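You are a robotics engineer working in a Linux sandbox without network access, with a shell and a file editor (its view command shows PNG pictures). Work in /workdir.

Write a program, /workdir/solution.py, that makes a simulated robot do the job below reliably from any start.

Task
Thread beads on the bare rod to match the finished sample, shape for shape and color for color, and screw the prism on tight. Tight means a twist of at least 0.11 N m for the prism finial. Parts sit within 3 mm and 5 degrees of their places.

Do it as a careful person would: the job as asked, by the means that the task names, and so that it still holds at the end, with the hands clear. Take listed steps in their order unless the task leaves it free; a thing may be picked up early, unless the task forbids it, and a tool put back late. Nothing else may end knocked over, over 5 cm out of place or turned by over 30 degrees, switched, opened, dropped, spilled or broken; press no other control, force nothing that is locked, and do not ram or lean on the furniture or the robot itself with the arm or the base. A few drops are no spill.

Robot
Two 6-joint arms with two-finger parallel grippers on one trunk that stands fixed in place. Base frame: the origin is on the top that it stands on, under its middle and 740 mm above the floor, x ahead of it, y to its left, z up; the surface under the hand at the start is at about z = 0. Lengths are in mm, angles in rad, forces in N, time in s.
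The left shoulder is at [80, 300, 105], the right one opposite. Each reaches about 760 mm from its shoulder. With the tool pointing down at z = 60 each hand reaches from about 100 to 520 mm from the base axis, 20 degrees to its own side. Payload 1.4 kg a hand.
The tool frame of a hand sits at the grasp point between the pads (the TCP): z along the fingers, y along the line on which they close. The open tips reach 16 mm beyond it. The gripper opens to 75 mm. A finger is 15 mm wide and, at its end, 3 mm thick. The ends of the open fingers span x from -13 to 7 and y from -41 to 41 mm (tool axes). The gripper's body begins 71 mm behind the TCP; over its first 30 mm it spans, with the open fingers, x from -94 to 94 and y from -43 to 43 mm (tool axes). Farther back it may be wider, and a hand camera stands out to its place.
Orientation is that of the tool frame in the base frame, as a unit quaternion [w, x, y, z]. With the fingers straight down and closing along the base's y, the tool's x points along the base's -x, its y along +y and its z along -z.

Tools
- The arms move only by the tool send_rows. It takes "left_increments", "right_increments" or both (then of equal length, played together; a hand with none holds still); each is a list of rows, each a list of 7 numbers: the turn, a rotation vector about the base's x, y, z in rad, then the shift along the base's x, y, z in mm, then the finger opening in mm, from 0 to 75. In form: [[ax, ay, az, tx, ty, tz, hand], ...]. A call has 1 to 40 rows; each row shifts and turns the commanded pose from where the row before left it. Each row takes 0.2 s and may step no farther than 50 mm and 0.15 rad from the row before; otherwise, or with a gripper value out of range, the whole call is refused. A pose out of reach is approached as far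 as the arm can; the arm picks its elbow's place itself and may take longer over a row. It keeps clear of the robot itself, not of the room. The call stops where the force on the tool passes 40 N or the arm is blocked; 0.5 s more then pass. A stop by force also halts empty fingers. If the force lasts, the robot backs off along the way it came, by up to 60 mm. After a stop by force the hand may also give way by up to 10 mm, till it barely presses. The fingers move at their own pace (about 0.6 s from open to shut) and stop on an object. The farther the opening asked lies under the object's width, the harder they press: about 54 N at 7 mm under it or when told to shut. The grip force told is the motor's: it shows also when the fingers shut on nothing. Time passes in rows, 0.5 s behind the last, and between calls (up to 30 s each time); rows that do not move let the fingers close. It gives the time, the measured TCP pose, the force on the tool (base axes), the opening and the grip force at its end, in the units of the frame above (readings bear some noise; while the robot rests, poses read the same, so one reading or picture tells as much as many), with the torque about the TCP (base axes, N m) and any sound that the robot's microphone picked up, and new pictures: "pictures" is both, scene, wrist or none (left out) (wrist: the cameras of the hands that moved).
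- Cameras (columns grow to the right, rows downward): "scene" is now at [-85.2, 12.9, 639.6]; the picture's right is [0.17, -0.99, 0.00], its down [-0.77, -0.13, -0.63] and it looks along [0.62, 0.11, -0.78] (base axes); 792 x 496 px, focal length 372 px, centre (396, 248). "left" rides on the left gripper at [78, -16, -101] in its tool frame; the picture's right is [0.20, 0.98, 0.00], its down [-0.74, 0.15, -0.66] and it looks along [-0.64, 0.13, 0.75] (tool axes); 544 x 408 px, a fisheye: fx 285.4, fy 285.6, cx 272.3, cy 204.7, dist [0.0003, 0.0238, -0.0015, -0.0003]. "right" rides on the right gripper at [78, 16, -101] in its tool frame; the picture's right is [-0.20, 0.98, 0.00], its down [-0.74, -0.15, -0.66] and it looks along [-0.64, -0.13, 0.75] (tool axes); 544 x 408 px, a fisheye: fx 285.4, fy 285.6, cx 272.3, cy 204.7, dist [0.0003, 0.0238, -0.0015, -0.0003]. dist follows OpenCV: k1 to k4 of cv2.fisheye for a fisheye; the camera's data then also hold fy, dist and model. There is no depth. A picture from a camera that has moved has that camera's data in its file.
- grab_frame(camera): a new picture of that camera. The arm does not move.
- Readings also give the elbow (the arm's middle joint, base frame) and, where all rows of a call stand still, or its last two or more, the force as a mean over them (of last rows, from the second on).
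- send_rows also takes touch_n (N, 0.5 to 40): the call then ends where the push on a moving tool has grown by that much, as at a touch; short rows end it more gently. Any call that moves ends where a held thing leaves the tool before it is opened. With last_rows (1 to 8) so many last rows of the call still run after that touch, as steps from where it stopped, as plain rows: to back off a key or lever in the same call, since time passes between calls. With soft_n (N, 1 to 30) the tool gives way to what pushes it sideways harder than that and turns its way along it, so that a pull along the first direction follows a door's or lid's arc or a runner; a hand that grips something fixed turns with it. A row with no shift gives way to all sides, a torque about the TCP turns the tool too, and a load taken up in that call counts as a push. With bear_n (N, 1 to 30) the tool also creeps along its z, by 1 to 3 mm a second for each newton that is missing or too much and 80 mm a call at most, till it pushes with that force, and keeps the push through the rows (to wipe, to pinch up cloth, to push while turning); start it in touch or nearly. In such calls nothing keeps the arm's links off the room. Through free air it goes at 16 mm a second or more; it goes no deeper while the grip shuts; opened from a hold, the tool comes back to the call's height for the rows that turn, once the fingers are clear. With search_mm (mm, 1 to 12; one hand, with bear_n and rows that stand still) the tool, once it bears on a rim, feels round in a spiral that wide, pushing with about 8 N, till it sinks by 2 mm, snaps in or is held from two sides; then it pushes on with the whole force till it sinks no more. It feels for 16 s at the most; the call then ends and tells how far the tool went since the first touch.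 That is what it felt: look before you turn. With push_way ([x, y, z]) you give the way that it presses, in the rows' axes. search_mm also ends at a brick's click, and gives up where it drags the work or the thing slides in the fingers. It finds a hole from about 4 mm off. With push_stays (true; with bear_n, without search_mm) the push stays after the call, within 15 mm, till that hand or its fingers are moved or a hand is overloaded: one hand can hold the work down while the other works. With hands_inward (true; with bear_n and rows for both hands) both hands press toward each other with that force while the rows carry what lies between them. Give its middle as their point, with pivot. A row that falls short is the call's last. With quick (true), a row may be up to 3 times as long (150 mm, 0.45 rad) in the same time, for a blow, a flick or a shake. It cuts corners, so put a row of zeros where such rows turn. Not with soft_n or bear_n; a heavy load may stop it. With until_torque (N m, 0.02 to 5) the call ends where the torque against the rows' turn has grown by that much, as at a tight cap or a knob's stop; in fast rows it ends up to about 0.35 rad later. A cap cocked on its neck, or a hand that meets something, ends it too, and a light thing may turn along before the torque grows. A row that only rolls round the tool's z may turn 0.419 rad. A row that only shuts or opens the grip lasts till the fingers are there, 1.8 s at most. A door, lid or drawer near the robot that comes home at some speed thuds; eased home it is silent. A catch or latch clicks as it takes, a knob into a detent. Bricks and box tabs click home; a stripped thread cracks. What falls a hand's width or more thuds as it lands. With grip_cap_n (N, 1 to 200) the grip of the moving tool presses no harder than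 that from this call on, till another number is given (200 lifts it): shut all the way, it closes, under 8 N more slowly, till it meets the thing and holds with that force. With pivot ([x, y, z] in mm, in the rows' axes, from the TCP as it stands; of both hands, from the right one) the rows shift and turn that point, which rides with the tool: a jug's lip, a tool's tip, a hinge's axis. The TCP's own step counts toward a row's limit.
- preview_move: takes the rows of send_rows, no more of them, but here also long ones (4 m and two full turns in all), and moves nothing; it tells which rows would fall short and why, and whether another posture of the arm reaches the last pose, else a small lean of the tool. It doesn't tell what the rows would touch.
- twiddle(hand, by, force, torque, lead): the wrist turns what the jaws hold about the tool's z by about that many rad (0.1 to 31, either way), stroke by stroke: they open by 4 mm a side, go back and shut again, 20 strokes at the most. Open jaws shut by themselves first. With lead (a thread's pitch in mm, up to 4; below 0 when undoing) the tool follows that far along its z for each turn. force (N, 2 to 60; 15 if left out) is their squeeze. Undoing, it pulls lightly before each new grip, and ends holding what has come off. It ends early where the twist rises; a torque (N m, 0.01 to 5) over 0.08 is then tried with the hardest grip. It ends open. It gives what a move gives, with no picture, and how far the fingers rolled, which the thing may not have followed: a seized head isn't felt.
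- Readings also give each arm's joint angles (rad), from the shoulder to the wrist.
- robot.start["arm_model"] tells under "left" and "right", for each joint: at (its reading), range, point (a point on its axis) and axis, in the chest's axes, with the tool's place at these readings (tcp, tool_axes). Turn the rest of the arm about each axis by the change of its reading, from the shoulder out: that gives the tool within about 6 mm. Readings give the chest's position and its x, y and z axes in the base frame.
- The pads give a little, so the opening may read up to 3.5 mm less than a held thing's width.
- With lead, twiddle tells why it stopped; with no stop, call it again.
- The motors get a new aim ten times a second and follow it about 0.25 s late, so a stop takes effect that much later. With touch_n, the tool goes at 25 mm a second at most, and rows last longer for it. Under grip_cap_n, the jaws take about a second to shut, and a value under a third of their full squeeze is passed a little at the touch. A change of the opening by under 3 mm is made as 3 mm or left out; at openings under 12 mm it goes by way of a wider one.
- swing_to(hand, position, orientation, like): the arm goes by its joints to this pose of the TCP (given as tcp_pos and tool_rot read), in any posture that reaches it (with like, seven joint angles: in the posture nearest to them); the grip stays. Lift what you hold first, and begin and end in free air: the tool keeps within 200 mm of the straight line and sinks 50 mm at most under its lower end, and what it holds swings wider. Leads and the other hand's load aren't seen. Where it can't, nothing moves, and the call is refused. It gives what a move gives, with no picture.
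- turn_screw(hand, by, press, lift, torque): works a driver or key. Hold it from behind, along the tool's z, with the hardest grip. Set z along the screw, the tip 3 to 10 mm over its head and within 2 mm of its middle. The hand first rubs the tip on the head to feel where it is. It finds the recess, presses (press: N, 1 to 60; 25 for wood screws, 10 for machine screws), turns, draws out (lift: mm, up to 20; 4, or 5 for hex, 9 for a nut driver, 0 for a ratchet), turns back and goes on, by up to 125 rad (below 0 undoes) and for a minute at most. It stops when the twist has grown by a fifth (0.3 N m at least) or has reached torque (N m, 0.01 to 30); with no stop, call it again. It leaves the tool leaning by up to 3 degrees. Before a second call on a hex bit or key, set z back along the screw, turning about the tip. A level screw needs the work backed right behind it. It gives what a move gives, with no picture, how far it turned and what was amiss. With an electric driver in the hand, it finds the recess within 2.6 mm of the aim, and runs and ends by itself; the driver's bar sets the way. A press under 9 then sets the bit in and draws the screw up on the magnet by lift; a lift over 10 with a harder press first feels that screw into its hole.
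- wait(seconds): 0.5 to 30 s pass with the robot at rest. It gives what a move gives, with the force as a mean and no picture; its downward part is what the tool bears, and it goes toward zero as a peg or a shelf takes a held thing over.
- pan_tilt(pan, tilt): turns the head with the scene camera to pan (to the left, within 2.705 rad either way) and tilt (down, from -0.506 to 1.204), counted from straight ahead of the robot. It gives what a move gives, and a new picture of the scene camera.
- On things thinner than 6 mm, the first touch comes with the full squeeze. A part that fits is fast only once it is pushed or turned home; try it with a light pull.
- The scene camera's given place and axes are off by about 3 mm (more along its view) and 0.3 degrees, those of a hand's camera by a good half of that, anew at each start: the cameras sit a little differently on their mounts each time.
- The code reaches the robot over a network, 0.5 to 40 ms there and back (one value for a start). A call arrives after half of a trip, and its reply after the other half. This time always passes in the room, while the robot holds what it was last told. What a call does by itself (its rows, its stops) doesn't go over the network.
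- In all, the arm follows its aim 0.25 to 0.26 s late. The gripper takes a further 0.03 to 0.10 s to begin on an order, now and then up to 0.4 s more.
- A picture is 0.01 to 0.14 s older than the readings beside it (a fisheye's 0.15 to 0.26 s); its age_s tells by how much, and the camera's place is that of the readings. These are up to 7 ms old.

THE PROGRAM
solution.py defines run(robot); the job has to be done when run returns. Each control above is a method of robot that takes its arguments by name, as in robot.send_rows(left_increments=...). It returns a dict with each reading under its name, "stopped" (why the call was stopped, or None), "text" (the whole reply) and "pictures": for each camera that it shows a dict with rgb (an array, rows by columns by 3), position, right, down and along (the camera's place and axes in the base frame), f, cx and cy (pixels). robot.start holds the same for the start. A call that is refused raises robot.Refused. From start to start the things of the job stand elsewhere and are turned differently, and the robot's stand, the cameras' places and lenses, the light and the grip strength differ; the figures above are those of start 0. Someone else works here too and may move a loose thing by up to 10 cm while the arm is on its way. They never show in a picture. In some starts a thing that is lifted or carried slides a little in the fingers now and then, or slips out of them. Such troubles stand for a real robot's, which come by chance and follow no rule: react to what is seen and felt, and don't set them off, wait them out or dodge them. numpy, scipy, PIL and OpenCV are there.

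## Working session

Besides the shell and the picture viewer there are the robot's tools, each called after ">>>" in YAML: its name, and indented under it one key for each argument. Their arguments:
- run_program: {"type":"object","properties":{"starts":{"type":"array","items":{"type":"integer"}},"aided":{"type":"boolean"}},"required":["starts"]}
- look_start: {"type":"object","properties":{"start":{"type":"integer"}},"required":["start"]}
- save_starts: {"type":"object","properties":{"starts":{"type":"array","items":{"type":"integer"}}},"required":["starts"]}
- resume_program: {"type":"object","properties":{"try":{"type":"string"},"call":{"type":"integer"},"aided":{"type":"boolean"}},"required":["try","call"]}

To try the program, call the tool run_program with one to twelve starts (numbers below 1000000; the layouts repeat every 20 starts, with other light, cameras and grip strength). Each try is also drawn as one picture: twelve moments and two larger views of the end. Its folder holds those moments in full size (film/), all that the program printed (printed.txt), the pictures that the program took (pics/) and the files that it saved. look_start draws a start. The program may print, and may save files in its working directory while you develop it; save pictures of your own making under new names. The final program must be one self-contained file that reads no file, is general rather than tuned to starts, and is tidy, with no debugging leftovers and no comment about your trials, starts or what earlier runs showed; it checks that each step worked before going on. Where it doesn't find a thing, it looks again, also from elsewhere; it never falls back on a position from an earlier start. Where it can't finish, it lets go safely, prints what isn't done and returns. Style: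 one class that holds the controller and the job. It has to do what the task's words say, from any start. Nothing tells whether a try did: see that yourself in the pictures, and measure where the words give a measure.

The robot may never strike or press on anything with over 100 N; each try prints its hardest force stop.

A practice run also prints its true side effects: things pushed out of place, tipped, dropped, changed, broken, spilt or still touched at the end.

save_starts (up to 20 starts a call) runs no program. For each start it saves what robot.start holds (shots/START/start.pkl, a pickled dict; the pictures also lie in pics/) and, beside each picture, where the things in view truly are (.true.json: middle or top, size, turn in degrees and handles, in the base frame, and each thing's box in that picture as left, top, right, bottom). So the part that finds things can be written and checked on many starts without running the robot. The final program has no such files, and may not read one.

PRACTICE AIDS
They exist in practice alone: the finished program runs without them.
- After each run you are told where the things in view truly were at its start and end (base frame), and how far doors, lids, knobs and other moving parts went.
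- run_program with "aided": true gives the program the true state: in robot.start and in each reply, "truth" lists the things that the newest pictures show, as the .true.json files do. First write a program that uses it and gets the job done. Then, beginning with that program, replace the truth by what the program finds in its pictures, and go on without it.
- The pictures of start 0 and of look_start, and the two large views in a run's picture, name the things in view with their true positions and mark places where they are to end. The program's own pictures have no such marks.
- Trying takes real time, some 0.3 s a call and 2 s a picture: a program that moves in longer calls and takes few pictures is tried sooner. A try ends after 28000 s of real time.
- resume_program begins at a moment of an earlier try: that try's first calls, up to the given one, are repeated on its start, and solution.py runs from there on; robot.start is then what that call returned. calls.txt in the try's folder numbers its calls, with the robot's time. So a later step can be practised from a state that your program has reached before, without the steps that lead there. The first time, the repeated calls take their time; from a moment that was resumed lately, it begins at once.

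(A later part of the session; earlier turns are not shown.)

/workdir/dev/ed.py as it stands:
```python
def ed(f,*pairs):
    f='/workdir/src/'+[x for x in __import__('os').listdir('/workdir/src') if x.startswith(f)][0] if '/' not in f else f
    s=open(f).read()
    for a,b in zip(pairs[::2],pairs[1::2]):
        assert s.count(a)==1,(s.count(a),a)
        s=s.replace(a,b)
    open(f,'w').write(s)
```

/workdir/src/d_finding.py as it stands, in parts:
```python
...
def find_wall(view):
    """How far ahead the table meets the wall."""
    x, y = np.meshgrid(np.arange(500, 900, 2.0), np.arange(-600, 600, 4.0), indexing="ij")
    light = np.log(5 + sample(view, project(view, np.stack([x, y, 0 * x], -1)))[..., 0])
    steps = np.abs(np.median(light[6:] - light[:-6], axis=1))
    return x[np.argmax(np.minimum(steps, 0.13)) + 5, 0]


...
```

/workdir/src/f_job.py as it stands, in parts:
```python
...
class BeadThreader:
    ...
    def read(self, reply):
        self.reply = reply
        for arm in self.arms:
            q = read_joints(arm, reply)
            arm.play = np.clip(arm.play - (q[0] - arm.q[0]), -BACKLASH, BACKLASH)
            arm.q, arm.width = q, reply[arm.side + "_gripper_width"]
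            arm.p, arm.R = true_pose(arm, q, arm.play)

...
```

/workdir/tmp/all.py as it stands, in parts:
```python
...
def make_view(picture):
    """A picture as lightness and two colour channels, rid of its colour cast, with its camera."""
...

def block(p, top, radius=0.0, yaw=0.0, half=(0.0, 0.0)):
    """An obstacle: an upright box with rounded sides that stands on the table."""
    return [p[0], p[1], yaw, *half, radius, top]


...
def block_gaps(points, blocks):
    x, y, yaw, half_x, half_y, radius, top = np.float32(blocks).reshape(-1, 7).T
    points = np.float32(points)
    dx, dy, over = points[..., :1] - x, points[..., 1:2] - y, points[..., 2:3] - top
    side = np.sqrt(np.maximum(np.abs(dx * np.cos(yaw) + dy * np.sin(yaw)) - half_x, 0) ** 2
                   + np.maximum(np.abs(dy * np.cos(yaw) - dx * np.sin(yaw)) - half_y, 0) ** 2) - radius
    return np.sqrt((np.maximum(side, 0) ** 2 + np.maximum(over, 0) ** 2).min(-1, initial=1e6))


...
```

```bash
cd /workdir; cat src/d_*.py
```

```text
# ---------------------------------------------------------------- finding things

WORK_LOW, WORK_HIGH = np.array([-60, -600]), np.array([700, 600])
CLUTTER_TOP = 85
HOLE_POSES = (yawed(np.arange(0, 360, 3) * DEG) @ pitched(np.arange(0, 91, 3) * DEG)[:, None]).reshape(-1, 3, 3)


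def table_grid(step, z):
    x, y = np.meshgrid(*(np.arange(a, b, step) for a, b in zip(WORK_LOW, WORK_HIGH)), indexing="ij")
    return np.stack([x, y, 0 * x + z], -1).astype(float)


CELLS = table_grid(5, 0)


def mat_lightness(view):
    grid = table_grid(10, 0)
    seen = in_frame(view, grid)
    return np.median(sample(view, project(view, grid))[seen][:, 0]) if seen.any() else 100.0


def peaks(values, threshold, apart, count):
    values = np.float32(values)
    rows, columns = np.nonzero((values > threshold) & (values >= cv2.dilate(values, np.ones((apart, apart)))))
    return [(rows[i], columns[i]) for i in np.argsort(-values[rows, columns])[:count]]


def colour_masks(values):
    strength = norm(values[..., 1:])
    saturation = (strength > 7) * strength / (values[..., 0] + 1)
    off = np.abs(wrap(bearing(values[..., 1:])[..., None] - DEG * np.float32(list(HUES.values()))))
    hue = np.where(off.min(-1) < 25 * DEG, off.argmin(-1), -1)
    return {colour: (hue == i) & (saturation > (0.12 if colour == "pink" else 0.18)) for i, colour in enumerate(HUES)}


def colour_blobs(view, known=()):
    """Colour, line of sight and angular width of each compact patch of a bead's or the nut's colour."""
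    masks = colour_masks(view.image)
    brass, amber = masks.pop("brass"), masks["amber"]
    masks["amber"] = amber | cv2.morphologyEx(np.uint8(brass), cv2.MORPH_CLOSE, np.ones((7, 7)))
    for colour, mask in masks.items():
        mask = np.uint8(mask)
        for thing in known:
            if thing.colour == colour and view.key in thing.fits:
                edge = outline(view, thing.p + SHAPES[thing.shape].vertices @ thing.R.T)[1]
                cv2.fillConvexPoly(mask, np.int32(np.round(edge)), 0)
        count, labels, stats, centres = cv2.connectedComponentsWithStats(
            cv2.morphologyEx(mask, cv2.MORPH_OPEN, np.ones((5, 5))))
        for i in range(1, count):
            width, height, area = stats[i, 2:]
            if area > 0.3 * max(width, height) ** 2:
                nut = colour == "amber" and brass[labels == i].sum() > 1.5 * amber[labels == i].sum()
                yield "brass" if nut else colour, ray(view, centres[i]), 2 * np.sqrt(area / np.pi) / view.f[0]


def landing(view, way, z):
    return view.p + way * (z - view.p[2]) / min(way[2], -1e-3)


def disc_spots(view):
    """Places that may be flat beads: light discs, and dark rims, since a black top can mirror a lamp."""
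    grid = table_grid(2, 9)
    values = sample(view, project(view, grid))
    light, plain = np.log(5 + values[..., 0]), cv2.blur(np.float32(sum(colour_masks(values).values())), (9, 9)) < 0.4
    rings = np.array([[np.roll(light, np.round(way * r / 2).astype(int), (0, 1))
                       for way in yawed(np.arange(16) * np.pi / 8)[:, :2, 0]] for r in (6, 14, 16.5, 19, 28)])
    steps, even = np.tanh((rings[:4] - rings[4]) / 0.22), np.abs(rings[4] - np.median(rings[4], axis=0)) < 0.2
    for colour, scores in (("white", steps[:2].mean(0)), ("black", -steps[1:].min(0) * even)):
        for cell in peaks(cv2.blur(scores.mean(0) * (plain & in_frame(view, grid)), (3, 3)), 0.5, 21, 8):
            yield colour, grid[cell]


def hole_depths(view, p, length):
    """For each way that the hole of a bead at p may run: how much darker than its rim the hole's mouth shows."""
    axes = HOLE_POSES[:, :, 2]
    facing = axes @ unit(view.p - p)
    mouths = p + np.sign(facing)[:, None] * axes * length / 2
    rings = mouths[:, None] + lathe([(1.5, 0), (5, 0)], 10) @ inverse(HOLE_POSES)
    light = np.log(5 + sample(view, project(view, rings))[..., 0])
    return np.minimum(np.percentile(light[:, 1::2], 15, axis=1) - light[:, ::2].mean(1), 1) * (np.abs(facing) > 0.35)


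def shapes_of(colour):
    return list(SHAPES) if colour in HUES else ["flat"]


def rest_poses(shape, axis):
    """The poses in which a bead can rest with its hole near this axis."""
    model, tilt = SHAPES[shape], np.arctan2(norm(axis[:2]), abs(axis[2]))
    tilt = model.tilts[np.argmin(np.abs(model.tilts - tilt))]
    if tilt == 0:
        return yawed(np.arange(0, 2 * np.pi / model.sides, 0.27))
    return (yawed(bearing(axis)) @ pitched(tilt) @ yawed(np.pi / model.sides))[None]


def fit_loose_bead(view, colour, base, shape, axes, reach):
    """The best fit of a bead that rests on a point with its hole along one of these axes."""
    fits = []
    for R in np.vstack([rest_poses(shape, axis) for axis in axes]):
        vertices, upright = SHAPES[shape].vertices, R[2, 2] > 0.99
        part = (vertices, colour) if colour != "white" else (LIT_RIM, colour) if upright else (vertices, None)
        doubt = 0.3 if upright else 0.02 if shape == "round" else 0.12
        fits.append(fit([view], [part], base + (vertices @ R[2]).max() * UP, R, [3, 3, 3, 0, 0, doubt], reach))
    return max(fits, key=lambda found: found.score)


def convincing(view, colour, shape, found):
    """Whether a fit is close enough for a new thing, given the depth of its colour and the darkness of its rim."""
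    if shape == "prism":
        return found.match > 0.45
    edge = outline(view, found.p + SHAPES[shape].vertices @ found.R.T)[1]
    rings = sample(view, edge.mean(0) + np.multiply.outer([0.35, 0.55, 0.75, 0.9, 1.6], edge - edge.mean(0)))
    rings /= 1 + np.median(rings[4, :, 0])
    depth = np.percentile(norm(rings[:3, :, 1:]), 75)
    if colour == "black":
        return depth < 0.2 and found.match > 0.15 + np.median(rings[3, :, 0])
    if colour == "white":
        return depth < 0.2 and found.match > 0.77
    return colour != "amber" or depth > 0.26


def fit_threaded_bead(view, colour, base, shape, reach=3):
    """The best fit of a bead that sits on a rod, judged by its flanks alone."""
    model = SHAPES[shape]
    return max((fit([view], [(model.vertices, colour)], base + model.height / 2 * UP, R, [3, 3, 3, 0, 0, 0.3], reach,
                    model.height / 2 - 0.3) for R in rest_poses(shape, UP)), key=lambda found: found.score)


def fit_prism(view, nut, reach):
    """The best fit of a lying prism whose nut is near a place."""
    parts = [(NUT, "brass"), (GLASS, None)]
    return max((fit([view], parts, nut - NUT_MIDDLE * axes[:, 2], axes, [3, 3, 3, 0, 0, 0.2], reach)
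                for axes in yawed(np.arange(0, 360, 15) * DEG) @ pitched(np.pi / 2)), key=lambda found: found.match)


def fit_nut(view, p):
    """The fit of an upright prism whose middle is near p, by its nut."""
    return fit([view], [(NUT, "brass")], p, np.eye(3), [4, 4, 3, 0, 0, 0], 7)


def rod_part(length):
    return lathe([(2.5, -length), (2.5, -1.2), (1.4, 0)], 16), "brass"


def find_feet(view):
    """The marble feet in a picture, each with whether it carries a bare rod or beads."""
    grid = table_grid(4, FOOT_TOP)
    marble = np.float32((sample(view, project(view, grid))[..., 0] > 1.25 * mat_lightness(view)) & in_frame(view, grid))
    cover = 1.7 * cv2.blur(marble, (23, 23)) - 1.4 * cv2.blur(marble, (45, 45))
    feet = []
    for cell in peaks(cv2.blur(cover, (5, 5)), 0.3, 21, 10):
        foot = max((fit([view], [(FOOT_FACE, "white")], grid[cell], yawed(yaw), [20, 20, 0, 0, 0, 0.3], 22)
                    for yaw in np.arange(0, 90, 10) * DEG), key=lambda found: found.match)
        column = np.linspace(foot.p, foot.p * LEVEL + ROD_TOP * UP, 100)
        foot.bare = fit([view], [rod_part(220)], column[-1], foot.R, [3, 3, 0, 0.02, 0.02, 0], 6).match > 0.4
        foot.beaded = sum(mask.mean() > 0.04 for mask in colour_masks(sample(view, project(view, column))).values()) > 2
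        if foot.match > 0.5:
            feet.append(foot)
    return sorted(feet, key=lambda foot: -foot.match)


def find_wall(view):
    """How far ahead the table meets the wall."""
    x, y = np.meshgrid(np.arange(500, 900, 2.0), np.arange(-600, 600, 4.0), indexing="ij")
    light = np.log(5 + sample(view, project(view, np.stack([x, y, 0 * x], -1)))[..., 0])
    steps = np.abs(np.median(light[6:] - light[:-6], axis=1))
    return x[np.argmax(np.minimum(steps, 0.13)) + 5, 0]


def mark_clutter(view, room, occupied):
    """Marks the table's cells on which something unknown shows; those behind the arms stay as they were."""
    values = sample(view, project(view, CELLS))
    light = values[..., 0] / (1.0 + cv2.medianBlur(np.uint8(np.minimum(values[..., 0], 255)), 45))
    odd = (light < 0.6) | (light > 1.3) | (norm(values[..., 1:]) > 4 + 0.05 * values[..., 0])
    odd &= (cv2.blur(np.float32(odd), (3, 3)) > 0.4) & (CELLS[..., 0] > 72)
    known = SimpleNamespace(blocks=np.add(room.blocks, [0, 0, 0, 0, 0, 14, 10]), balls=room.balls[:0])
    odd[odd] = ~hidden(view.p, CELLS[odd], known, 0)
    height, radius = room.balls[:, 2:].T
    for cells, size in ((odd & ~occupied, radius + height / 20),
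                        (~odd & occupied, radius * np.minimum(1, 0.45 + height / 600))):
        cells &= in_frame(view, CELLS)
        arms = SimpleNamespace(blocks=[], balls=np.c_[room.balls[:, :3], size])
        occupied[cells] ^= ~hidden(view.p, CELLS[cells], arms, 0)


def clutter_blocks(occupied):
    cells = CELLS[occupied][:, :2]
    tiles, blocks = cells // 60 @ [1, 100], []
    for tile in np.unique(tiles):
        if (tiles == tile).sum() > 3:
            centre, size, angle = cv2.minAreaRect(np.float32(cells[tiles == tile]))
            blocks.append(block(centre, CLUTTER_TOP, 4, angle * DEG, np.array(size) / 2))
    return blocks


def colour_at(views, p):
    """The colour of the bead that sits at p on a rod, seen from the side."""
    votes, lights = dict.fromkeys(HUES, 0.0), []
    for view in views:
        front = p + 11 * unit((view.p - p) * LEVEL) @ yawed(np.linspace(-0.7, 0.7, 9))
        values = sample(view, project(view, front + np.multiply.outer([[-1], [0], [1]], UP)))
        lights.append(np.median(values[..., 0]) / np.median(view.image[:int(view.centre[1]), :, 0]))
        for colour, mask in colour_masks(values).items():
            votes[colour] += mask.mean() / len(views)
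    colour = max(votes, key=votes.get)
    return colour if votes[colour] > 0.35 else "white" if np.mean(lights) > 0.65 else "black"


def centre_on_column(view, p):
    """Shifts a side view so that the coloured beads of a column at p fall on its axis."""
    across, offsets = unit(np.cross(UP, view.p - p)), np.arange(-35, 35.1, 0.5)
    points = p * LEVEL + np.outer(offsets, across) + np.arange(SEAT, ROD_TOP)[:, None, None] * UP
    masks = colour_masks(sample(view, project(view, points[in_frame(view, points).all(1)])))
    rows = np.vstack([mask for colour, mask in masks.items() if colour != "brass"])
    rows = rows[(rows.sum(1) > 36) & (rows.sum(1) < 72)]
    if len(rows):
        view.p = view.p - np.median(rows @ offsets / rows.sum(1)) * across


def read_stack(views, p):
    """The beads on a finished rod from the bottom up, with how well each shape fits; none if they don't add up."""
    def facing(z):
        point = p * LEVEL + z * UP
        clear = [view for view in views if in_frame(view, point, 20) and not behind_fingers(view, point[None])[0]]
        return sorted(clear or views, key=lambda view: abs(unit(view.p - point)[2]))[:2]

    @lru_cache(maxsize=None)
    def best_from(z):
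        if z > top - 10:
            return -2 * abs(z - top), []
        colour = colour_at(facing(z + 7.5), p * LEVEL + (z + 7.5) * UP)
        scores = {shape: np.mean([fit_threaded_bead(view, cue, p * LEVEL + z * UP, shape).score
                                  for view in facing(z + 12) for cue in (colour, None)]) for shape in shapes_of(colour)}
        options = []
        for shape, score in scores.items():
            if score > max(scores.values()) - 0.08:
                merit, above = best_from(z + SHAPES[shape].height)
                bead = SimpleNamespace(colour=colour, shape=shape, scores={**scores, shape: max(scores.values())})
                options.append((merit + (score - 0.5) * SHAPES[shape].height, [bead] + above))
        return max(options, key=lambda option: option[0])

    top = SAMPLE_TOP - 2 * PRISM_HALF
    for view in views:
        centre_on_column(view, p)
    for view in facing(top):
        nut = fit_nut(view, p * LEVEL + (top + PRISM_HALF) * UP)
        view.p = view.p + (nut.match > 0.25) * (top + PRISM_HALF - nut.p[2]) * UP
    beads = best_from(SEAT)[1]
    height = SEAT + sum(SHAPES[bead.shape].height for bead in beads)
    return beads if abs(height - top) < 5 and min(bead.scores[bead.shape] for bead in beads) > 0.2 else []
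```

```bash
cd /workdir; cat dev/ed.py; cat dev/surv.py; cat dev/mk.sh; cat dev/hooks.py; cat dev/hooks_base.py; cat dev/z_dev.py
```

```text
def ed(f,*pairs):
    f='/workdir/src/'+[x for x in __import__('os').listdir('/workdir/src') if x.startswith(f)][0] if '/' not in f else f
    s=open(f).read()
    for a,b in zip(pairs[::2],pairs[1::2]):
        assert s.count(a)==1,(s.count(a),a)
        s=s.replace(a,b)
    open(f,'w').write(s)
exec(open('/workdir/dev/load.py').read())
def one(s):
    st=pickle.load(open(f'/workdir/shots/{s}/start.pkl','rb'))
    j=BeadThreader(SimpleNamespace(start=st,Refused=Refused))
    v=make_view(st['pictures']['scene']); v.camera,v.key=j.head,'scene'; v.state=np.r_[v.p,turn_vector(v.R)]; j.place_view(v)
    t0=time.process_time()
    if not j.find_stands(v): return s,[('stands',None,None)],0,0
    j.survey(v); dt=time.process_time()-t0
    T=truth_of(s); out=[]; used=set(); n=0
    for nm,st_ in (('marble foot',j.rod),('finished sample',j.sample)):
        for t in T:
            if t['name']==nm and norm((st_.p-t['centre'])[:2])>25: out.append(('stand off '+nm,np.array(t['centre']),None))
    for t in T:
        c=next((COL[k] for k in COL if k in t['name']),'brass' if 'prism' in t['name'] else None)
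        if c is None: continue
        p=np.array(t['centre']); m=[i for i,x in enumerate(j.loose) if x.colour==c and norm(x.p-p)<(60 if c=='brass' else 25)]; used|=set(m)
        L=j.loose; j.loose=[x for x in L if norm(x.p-p)>25]; cl,j.clutter=j.clutter,[]; vis=j.in_sight(v,p); j.loose=L; n+=vis
        if not m and vis: out.append(('miss '+t['name'],p,None))
    for i,x in enumerate(j.loose):
        if i not in used: out.append(('extra '+x.colour,x.p,None))
    return s,[(a,p,crop(v,p,45,120,text=f'{s}\n{a}')) for a,p,_ in out],n,dt
if __name__=='__main__':
    import multiprocessing as mp, collections
    with mp.Pool(2) as P: R=P.map(one,sorted(map(int,os.listdir('/workdir/shots'))),4)
    print('visible',sum(r[2] for r in R),'cpu',np.mean([r[3] for r in R]),collections.Counter(o[0] for r in R for o in r[1]),[r[0] for r in R if r[1] and r[1][0][0]=='stands'])
    pickle.dump(R,open('/workdir/tmp/surv.pkl','wb'))
    ims=[o[2] for r in R for o in r[1] if o[2] is not None and not(o[0].startswith('extra') and o[0][6:] in HUES)]
    if ims: sheet(ims[:48],12)
#!/bin/sh
# mk.sh dev | final
cd /workdir; cat src/[a-y]_*.py > solution.py
[ "$1" = final ] || cat dev/z_dev.py >> solution.py
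python3 -m py_compile solution.py
exec(open('/workdir/dev/hooks_base.py').read())
def main(r): BeadThreader(r).run()
def _n(j): return f'[{j.robot.n}]'
_wrap('approach', after=lambda j, g: P(_n(j), 'APPROACH', name_of(g.load.thing), g.load.thing.p, 'tilt', round(np.arccos(min(1, abs(g.load.thing.R[2, 2]))) / DEG), g.arm.side, 'lean', round(g.load.lean / DEG), 'merit', round(g.merit, 1), 'relay' * (not g.load.tries)))
_wrap('settle', after=lambda j, r, arm, p, *a: P(_n(j), '  settle', arm.p - p))
_wrap('take', after=lambda j, r, g: P(_n(j), 'TAKEN width', g.arm.width, round(g.load.width, 1), g.arm.load.p))
_wrap('put_down', after=lambda j, r, a: P(_n(j), 'PUT', j.loose[-1].p))
_wrap('measure_rod', after=lambda j, r, views, tip: P(_n(j), '  rod', r, r - tip, [v.shift for v in views], 'm', _M[-len(views):]))
_wrap('measure_load', after=lambda j, r, arm, *a: P(_n(j), '  load', arm.load.p, (arm.R @ arm.load.R[:, 2]) / DEG * LEVEL, 'end', r, 'm', _M[-1]))
_wrap('enter', after=lambda j, r, arm, h, tip, d: P(_n(j), 'ENTER', r, arm.p - pose_on_rod(arm.load, h, tip, 0)[0], 'h', round(h / DEG)))
_wrap('shows_on_rod', after=lambda j, r, v, piece: P(_n(j), '  SHOWS', r, _M[-1]))
_wrap('sight_prism', after=lambda j, r, arm, m: P(_n(j), '  nut', r, 'm', _M[-1]))
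_wrap('turn_prism', before=lambda j, r: (P(_n(j), 'STROKES', r.arm.side, r.lean / DEG, r.headings / DEG)))
_wrap('hold_foot', after=lambda j, r, h: P(_n(j), 'HOLD', h.arm.side, h.opening, h.p - j.rod.p, h.R[:, 2] * 10, 'off', h.arm.p - h.p, j.reply[h.arm.side + '_force']))
_wrap('stroke', before=lambda j, *a: _dump(j, 'stroke', args=a))
_wrap('slip_on')
_wrap('twist', after=lambda j, r, arm, n=1: n > 1 and P(_n(j), '  twist', round(r, 3), round(bearing(arm.R[:, 2]) / DEG)))
for _f in ('thread', 'mount_next', 'travel', 'send', 'plan_grasp', 'overview', 'watch_from_side', 'screw', 'circle'): _wrap(_f)
_wrap('mount_next', after=lambda j, r: (P(_n(j), 'MOUNTED', len(j.stack)), _dump(j, 'mark')))
_M, _fit = [], fit
def fit(*a, **k):
    r = _fit(*a, **k); _M.append(round(float(r.match), 2)); del _M[:-5]; return r
def resumed(r, run, n, tag='mark'):
    d = pickle.load(open(f'/workdir/runs/{run}/st/{n:04d}_{tag}.pkl', 'rb')); j = BeadThreader.__new__(BeadThreader)
    j.__dict__.update(d['state']); j.robot = r; j.troubles = RuntimeError, r.Refused; j.extra = d.get('args'); r.n = n
    L = pickle.load(open(f'/workdir/runs/{run}/log.pkl', 'rb'))[:n]; r.log = L
    for a in j.arms:
        if not hasattr(a, 'command'):
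            s = pickle.load(open(f'/workdir/shots/{run.split("start")[1]}/start.pkl', 'rb')); p, R = tool_reading(s, a.side)
            for name, k, o in L:
                for row in k.get(a.side + '_increments', []): p, R = p + row[3:6], turn(row[:3]) @ R
                if a.side + '_increments' in k and (o['stopped'] or 'out of reach' in o['text']): p, R = tool_reading(o, a.side)
            a.command = p, R; a.lead = difference(a.command, a.aim); P(a.side, 'lead', a.lead * [57, 57, 57, 1, 1, 1])
    j.read(r.start)
    return j
_wrap('plan_push', after=lambda j, d, t: P(_n(j), 'PUSH', name_of(t), t.p, d and (d.arm.side, d.end, d.p, d.R[:, 1] * 10, d.R[:, 2] * 10, round(d.merit, 1))))
_wrap('push_out', after=lambda j, d, t: P(_n(j), 'PUSHED'))


import pickle, time, os, traceback, copy
np.set_printoptions(precision=1, suppress=True, linewidth=170)
_OUT = open('out.txt', 'a')
def P(*a): print(*a, file=_OUT, flush=True)
class _Robot:
    def __init__(s, r): s.r, s.start, s.Refused, s.n, s.log, s.T = r, r.start, r.Refused, 0, [], {}; s.keep(r.start)
    def keep(s, o):
        seen = {}
        for t in o.get('truth') or []: seen.setdefault(t['name'], []).append(t)
        s.T.update(seen)
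    def __getattr__(s, name):
        def call(**k):
            o = getattr(s.r, name)(**k); s.n += 1; s.keep(o)
            s.pics = {**s.__dict__.get('pics', {}), **(o.get('pictures') or {})}
            s.log.append((name, k, {a: (b if a != 'pictures' else list(b)) for a, b in o.items()}))
            ex = [l for l in o['text'].split('\n') if not l.startswith(('right_', 'left_', 'chest', 'head', 't:', 'left joints', 'right joints', 'taken', 'picture', 'waited', 'stops so far'))]
            if ex and name not in ('grab_frame', 'preview_move'): P(f'  [{s.n}] TEXT', ex)
            return o
        return call
def _state(j): return {k: v for k, v in j.__dict__.items() if k not in ('robot', 'reply', 'troubles')}
def _wrap(name, before=None, after=None):
    f = getattr(BeadThreader, name, None)
    if f is None: return
    def g(j, *a, **k):
        if before: before(j, *a)
        try: r = f(j, *a, **k)
        except RuntimeError as e:
            if not getattr(e, 'told', 0): e.told = 1; P(f'  [{j.robot.n}] !! {name}: {e}')
            raise
        if after: after(j, r, *a)
        return r
    setattr(BeadThreader, name, g)
def _dump(j, tag, **extra):
    os.makedirs('st', exist_ok=True); pickle.dump(dict(state=_state(j), truth=j.robot.T, reply={k: v for k, v in j.reply.items() if k != 'pictures'}, **extra), open(f'st/{j.robot.n:04d}_{tag}.pkl', 'wb'))
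def _looked(j, views, *c):
    _dump(j, 'look', views=[{k: v for k, v in vars(w).items() if k != 'image'} for w in views], png=[cv2.imencode('.png', j.robot.pics[w.camera.side]['rgb'])[1] for w in views])
_wrap('look', after=_looked)
def _surveyed(j, r, view):
    res = []
    for t in [j.rod, j.sample] + j.loose:
        for (k, dz), s in t.sights.items():
            if k == view.key: res.append(norm(unit(t.p + s.offset - view.p) @ view.R - s.way) * view.f[0])
    P(f'[{j.robot.n}] t={j.reply["t"]:.0f} survey {view.camera.side} eye {view.p.round()} n={len(res)} res {np.sort(res)[::-1][:3]} med {np.median(res) if res else 0:.2f} loose {len(j.loose)} former {len(j.former)}')
_wrap('survey', after=_surveyed)
def _studied(j, r):
    P('pattern', [(b.colour, b.shape, round(float(np.diff(sorted(list(b.scores.values()) + [0])[-2:])[0]), 2)) for b in j.pattern])
    P('loose', [(t.colour, t.shape, t.p.round().tolist()[:2], t.faith) for t in j.loose]); _dump(j, 'mark')
_wrap('study', after=_studied)
exec(open('/workdir/dev/hooks.py').read())
def run(robot):
    r = _Robot(robot); t0 = time.time()
    try: main(r)
    except Exception: P(traceback.format_exc()); print(traceback.format_exc()[-600:])
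    finally:
        pickle.dump(r.log, open('log.pkl', 'wb')); P('calls', r.n, 'real', round(time.time() - t0), 'cpu', round(time.process_time()))
```

```bash
cd /workdir; ls runs/051_start30005 | head; cat runs/051_start30005/printed.txt | head -40; wc -l runs/051_start30005/calls.txt; cat dev/load.py
```

```text
calls.txt
film
film.png
pics
printed.txt
solution.py
The sample, from the bottom: flat black, round violet, flat white, faceted blue, cube amber, barrel green, flat white, round pink, cube blue, faceted violet.
A setback: the faceted violet bead left the fingers.
A setback: no hand can get at the faceted violet bead.
A setback: no hand can get at the faceted violet bead.
A setback: no hand can get at the faceted violet bead.
A setback: no hand can get at the faceted violet bead.
A setback: no hand can get at the round violet bead.
A setback: no hand can get at the faceted violet bead.
A setback: no hand can get at the faceted violet bead.
A setback: no hand can get at the faceted violet bead.
A setback: no hand can get at the faceted violet bead.
A setback: no hand can get at the faceted violet bead.
A setback: no hand can get at the faceted violet bead.
A setback: no hand can get at the faceted violet bead.
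A setback: no hand can get at the faceted violet bead.
Stopped, because no hand can get at the faceted violet bead. Not done: the faceted violet bead, the prism.
676 runs/051_start30005/calls.txt
import glob,pickle,json,sys,time,os
_s=''.join(open(_f).read() for _f in sorted(glob.glob('/workdir/src/[a-y]_*.py'))); open('/workdir/tmp/all.py','w').write(_s); exec(compile(_s,'/workdir/tmp/all.py','exec'))
np.set_printoptions(precision=2,suppress=True,linewidth=190)
def readpic(path):
    j=json.load(open(path+'.json')); j['rgb']=cv2.imread(path+'.png')[...,::-1].copy(); return j
def truth_of(s):
    T=[]
    for c in('scene','left','right'):
        j=json.load(open(f'/workdir/shots/{s}/pics/000_{c}.true.json'))
        for t in (j if isinstance(j,list) else j['things']):
            if not any(t['name']==u['name'] and t['centre']==u['centre'] for u in T): T.append(t)
    return T
def to_bgr(view): return np.clip(view.image@np.linalg.inv(OPPONENT),0,255).astype(np.uint8)[...,::-1].copy()
def crop(view,p,half_mm=28,size=240,draw=(),text='',gain=1):
    c=project(view,p); h=half_mm*view.f[0]/norm(p-view.p); k=size/2/h
    im=cv2.warpAffine(to_bgr(view),np.float32([[k,0,size/2-k*c[0]],[0,k,size/2-k*c[1]]]),(size,size),flags=cv2.INTER_CUBIC)
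    im=np.clip(im*float(gain),0,255).astype(np.uint8)
    for i,V in enumerate(draw):
        for u in outline(view,V,40)[1]: cv2.circle(im,tuple(np.round((u-c)*k+size/2).astype(int).tolist()),1,[(0,255,255),(0,0,255),(0,255,0),(255,255,0)][i%4],-1)
    for i,l in enumerate(text.split('\n')): cv2.putText(im,l,(2,12+13*i),0,.4,(255,255,255),1)
    return im
def sheet(ims,cols,path='/workdir/tmp/m.png'):
    ims=list(ims); ims+=[0*ims[0]]*(-len(ims)%cols); cv2.imwrite(path,np.vstack([np.hstack(ims[i:i+cols]) for i in range(0,len(ims),cols)]))
exec(open('/workdir/dev/cal.py').read())
def cal_arm(s,h):
    a=make_arm(pickle.load(open(f'/workdir/shots/{s}/start.pkl','rb')),h); e=np.array(CAL[s,h]); e[:6]*=a.signs
    e[6:9]-=np.cross([e[9],e[10],0],[0,0,64]); a.errors=e; return a
def old_views(run,s):
    L=pickle.load(open(f'/workdir/runs/{run}/log.pkl','rb')); A={h:cal_arm(s,h) for h in('left','right')}
    files={h:sorted(glob.glob(f'/workdir/runs/{run}/pics/*_{h}.png')) for h in A}; idx={h:0 for h in A}; out={}
    for n,k,o in L:
        if 'left_tcp_pos' in o:
            for a in A.values():
                q=read_joints(a,o); a.play=np.clip(a.play-(q[0]-a.q[0]),-BACKLASH,BACKLASH); a.q=q
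        for h in (o.get('pictures') or {}):
            if h in A:
                f=files[h][idx[h]][:-4]; idx[h]+=1
                v=make_view(readpic(f)); v.p,v.R=eye_pose(A[h],A[h].q,A[h].play); v.tools={g:true_pose(A[g],A[g].q,A[g].play) for g in A}; out[os.path.basename(f)]=v
    return out
def plane(v,o,ex,ey,r,k=10,step=5,gain=1):
    x,y=np.meshgrid(np.arange(r[0],r[1],1/k),np.arange(r[2],r[3],1/k))
    im=cv2.remap(to_bgr(v),np.float32(project(v,o+x[...,None]*ex+y[...,None]*ey)),None,cv2.INTER_CUBIC); im=np.clip(im*float(gain),0,255).astype(np.uint8)
    for a in range(r[0],r[1],step):
        for b in range(r[2],r[3],step): cv2.circle(im,(int((a-r[0])*k),int((b-r[2])*k)),2 if a%(2*step)==0==b%(2*step) else 1,(0,0,255) if a==0 or b==0 else (0,255,0),-1)
    return im
def restore(path):
    d=pickle.load(open(path,'rb')); j=BeadThreader.__new__(BeadThreader); j.__dict__.update(d['state']); j.reply=d['reply']; j.T=d['truth']; views=[]
    if int(path.split('runs/')[1][:3])<=32:
        for a in j.arms: a.errors=a.errors.copy(); a.errors[6:9]-=a.errors[3]*np.array([210,0,-45])
    for w,png in zip(d.get('views',[]),d.get('png',[])):
        v=make_view(dict(rgb=cv2.imdecode(png,1),position=[0,0,0],right=[1,0,0],down=[0,1,0],along=[0,0,1],f=1,cx=0,cy=0)); vars(v).update(w); views.append(v)
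    return j,views
def looks(run): return sorted(glob.glob(f'/workdir/runs/{run}/st/*_look.pkl'))
def at(run,n): return restore([f for f in looks(run) if int(os.path.basename(f)[:4])<=n][-1])
COL={'onyx':'black','moonstone':'white','amethyst':'violet','lapis':'blue','amber':'amber','jade':'green','rose':'pink'}
def draw_room(j,v,im=None):
    im=to_bgr(v) if im is None else im
    for b in j.clutter:
        c=np.array([[1,1,0],[1,-1,0],[-1,-1,0],[-1,1,0]])*[b[3]+b[5],b[4]+b[5],0]@yawed(b[2]).T+[b[0],b[1],0]
        cv2.polylines(im,[project(v,c).round().astype(np.int32)],True,(0,0,255))
    for t in j.loose:
        for V in ([NUT,GLASS] if t.kind=='prism' else [SHAPES[t.shape].vertices]):
            for u in outline(v,V@t.R.T+t.p,16)[1]: cv2.circle(im,tuple(u.round().astype(int).tolist()),1,(0,255,255),-1)
    return im
class Refused(Exception): pass
```

```bash
cd /workdir; cat > /tmp/e.py <<'E'
exec(open('dev/ed.py').read())
ed('d_', 'cv2.MORPH_CLOSE, np.ones((7, 7)))', 'cv2.MORPH_CLOSE, np.ones((5, 5)))',
   '[0, 0, 0, 0, 0, 14, 10]', '[0, 0, 0, 0, 0, 14, 10, 0]')
ed('c_', '''def block(p, top, radius=0.0, yaw=0.0, half=(0.0, 0.0)):
    """An obstacle: an upright box with rounded sides that stands on the table."""
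    return [p[0], p[1], yaw, *half, radius, top]''', '''def block(p, top, radius=0.0, yaw=0.0, half=(0.0, 0.0), bottom=-100.0):
    """An obstacle: an upright box with rounded sides."""
    return [p[0], p[1], yaw, *half, radius, top, bottom]''',
 '''    x, y, yaw, half_x, half_y, radius, top = np.float32(blocks).reshape(-1, 7).T
    points = np.float32(points)
    dx, dy, over = points[..., :1] - x, points[..., 1:2] - y, points[..., 2:3] - top
''', '''    x, y, yaw, half_x, half_y, radius, top, bottom = np.float32(blocks).reshape(-1, 8).T
    points = np.float32(points)
    dx, dy = points[..., :1] - x, points[..., 1:2] - y
    over = np.maximum(points[..., 2:3] - top, bottom - points[..., 2:3])
''')
E
python3 /tmp/e.py
cat > /tmp/w.py <<'E'
exec(open('/workdir/dev/load.py').read())
import collections
W=collections.defaultdict(list)
for s in sorted(map(int,os.listdir('/workdir/shots'))):
    st=pickle.load(open(f'/workdir/shots/{s}/start.pkl','rb'))
    v=make_view(st['pictures']['scene']); W[s%20].append(int(find_wall(v)))
for k in sorted(W): print(k,W[k])
E
OMP_NUM_THREADS=1 python3 /tmp/w.py; grep -n "left the fingers\|left the tool" runs/051_start30005/calls.txt | head; sed -n 540,560p runs/051_start30005/calls.txt | cut -c1-150
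```

```text
0 [694, 688, 704, 698, 712, 714, 696, 706]
1 [696, 706, 704, 700, 696, 700, 696, 698]
2 [746, 754, 762, 752, 756, 746, 752, 742]
3 [758, 754, 754, 748, 738, 760, 752, 756]
4 [744, 750, 746, 744, 756, 748, 752, 750]
5 [664, 652, 650, 654, 652, 646, 640, 648]
6 [752, 760, 746, 750, 744, 756, 744, 746]
7 [704, 708, 704, 698, 712, 696, 702, 692]
8 [758, 754, 740, 748, 754, 736, 746, 734]
9 [706, 702, 708, 698, 692, 692, 706, 700]
10 [712, 698, 704, 718, 696, 700, 710, 694]
11 [734, 748, 762, 746, 764, 748, 748, 752]
12 [642, 646, 652, 652, 644, 654, 660, 650]
13 [742, 752, 750, 754, 744, 754, 752, 754]
14 [714, 700, 702, 704, 696, 704, 706, 692]
15 [758, 744, 744, 754, 748, 748, 758, 756]
16 [756, 736, 750, 754, 750, 744, 754, 764]
17 [744, 756, 746, 744, 762, 760, 754, 744]
18 [750, 758, 748, 750, 748, 748, 746, 742]
19 [754, 754, 754, 744, 746, 750, 750, 756]
540 814.6 s send_rows
541 815.3 s send_rows
542 816.0 s send_rows
543 816.8 s send_rows
544 817.6 s send_rows
545 818.3 s send_rows
546 819.3 s send_rows
547 820.2 s send_rows
548 821.1 s send_rows
549 822.1 s send_rows
550 823.0 s send_rows
551 823.7 s send_rows
552 824.8 s wait
553 824.8 s grab_frame
554 824.8 s grab_frame
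555 828.4 s send_rows
556 829.3 s send_rows
557 832.0 s send_rows
558 834.6 s send_rows
559 835.7 s wait
560 835.7 s grab_frame
```

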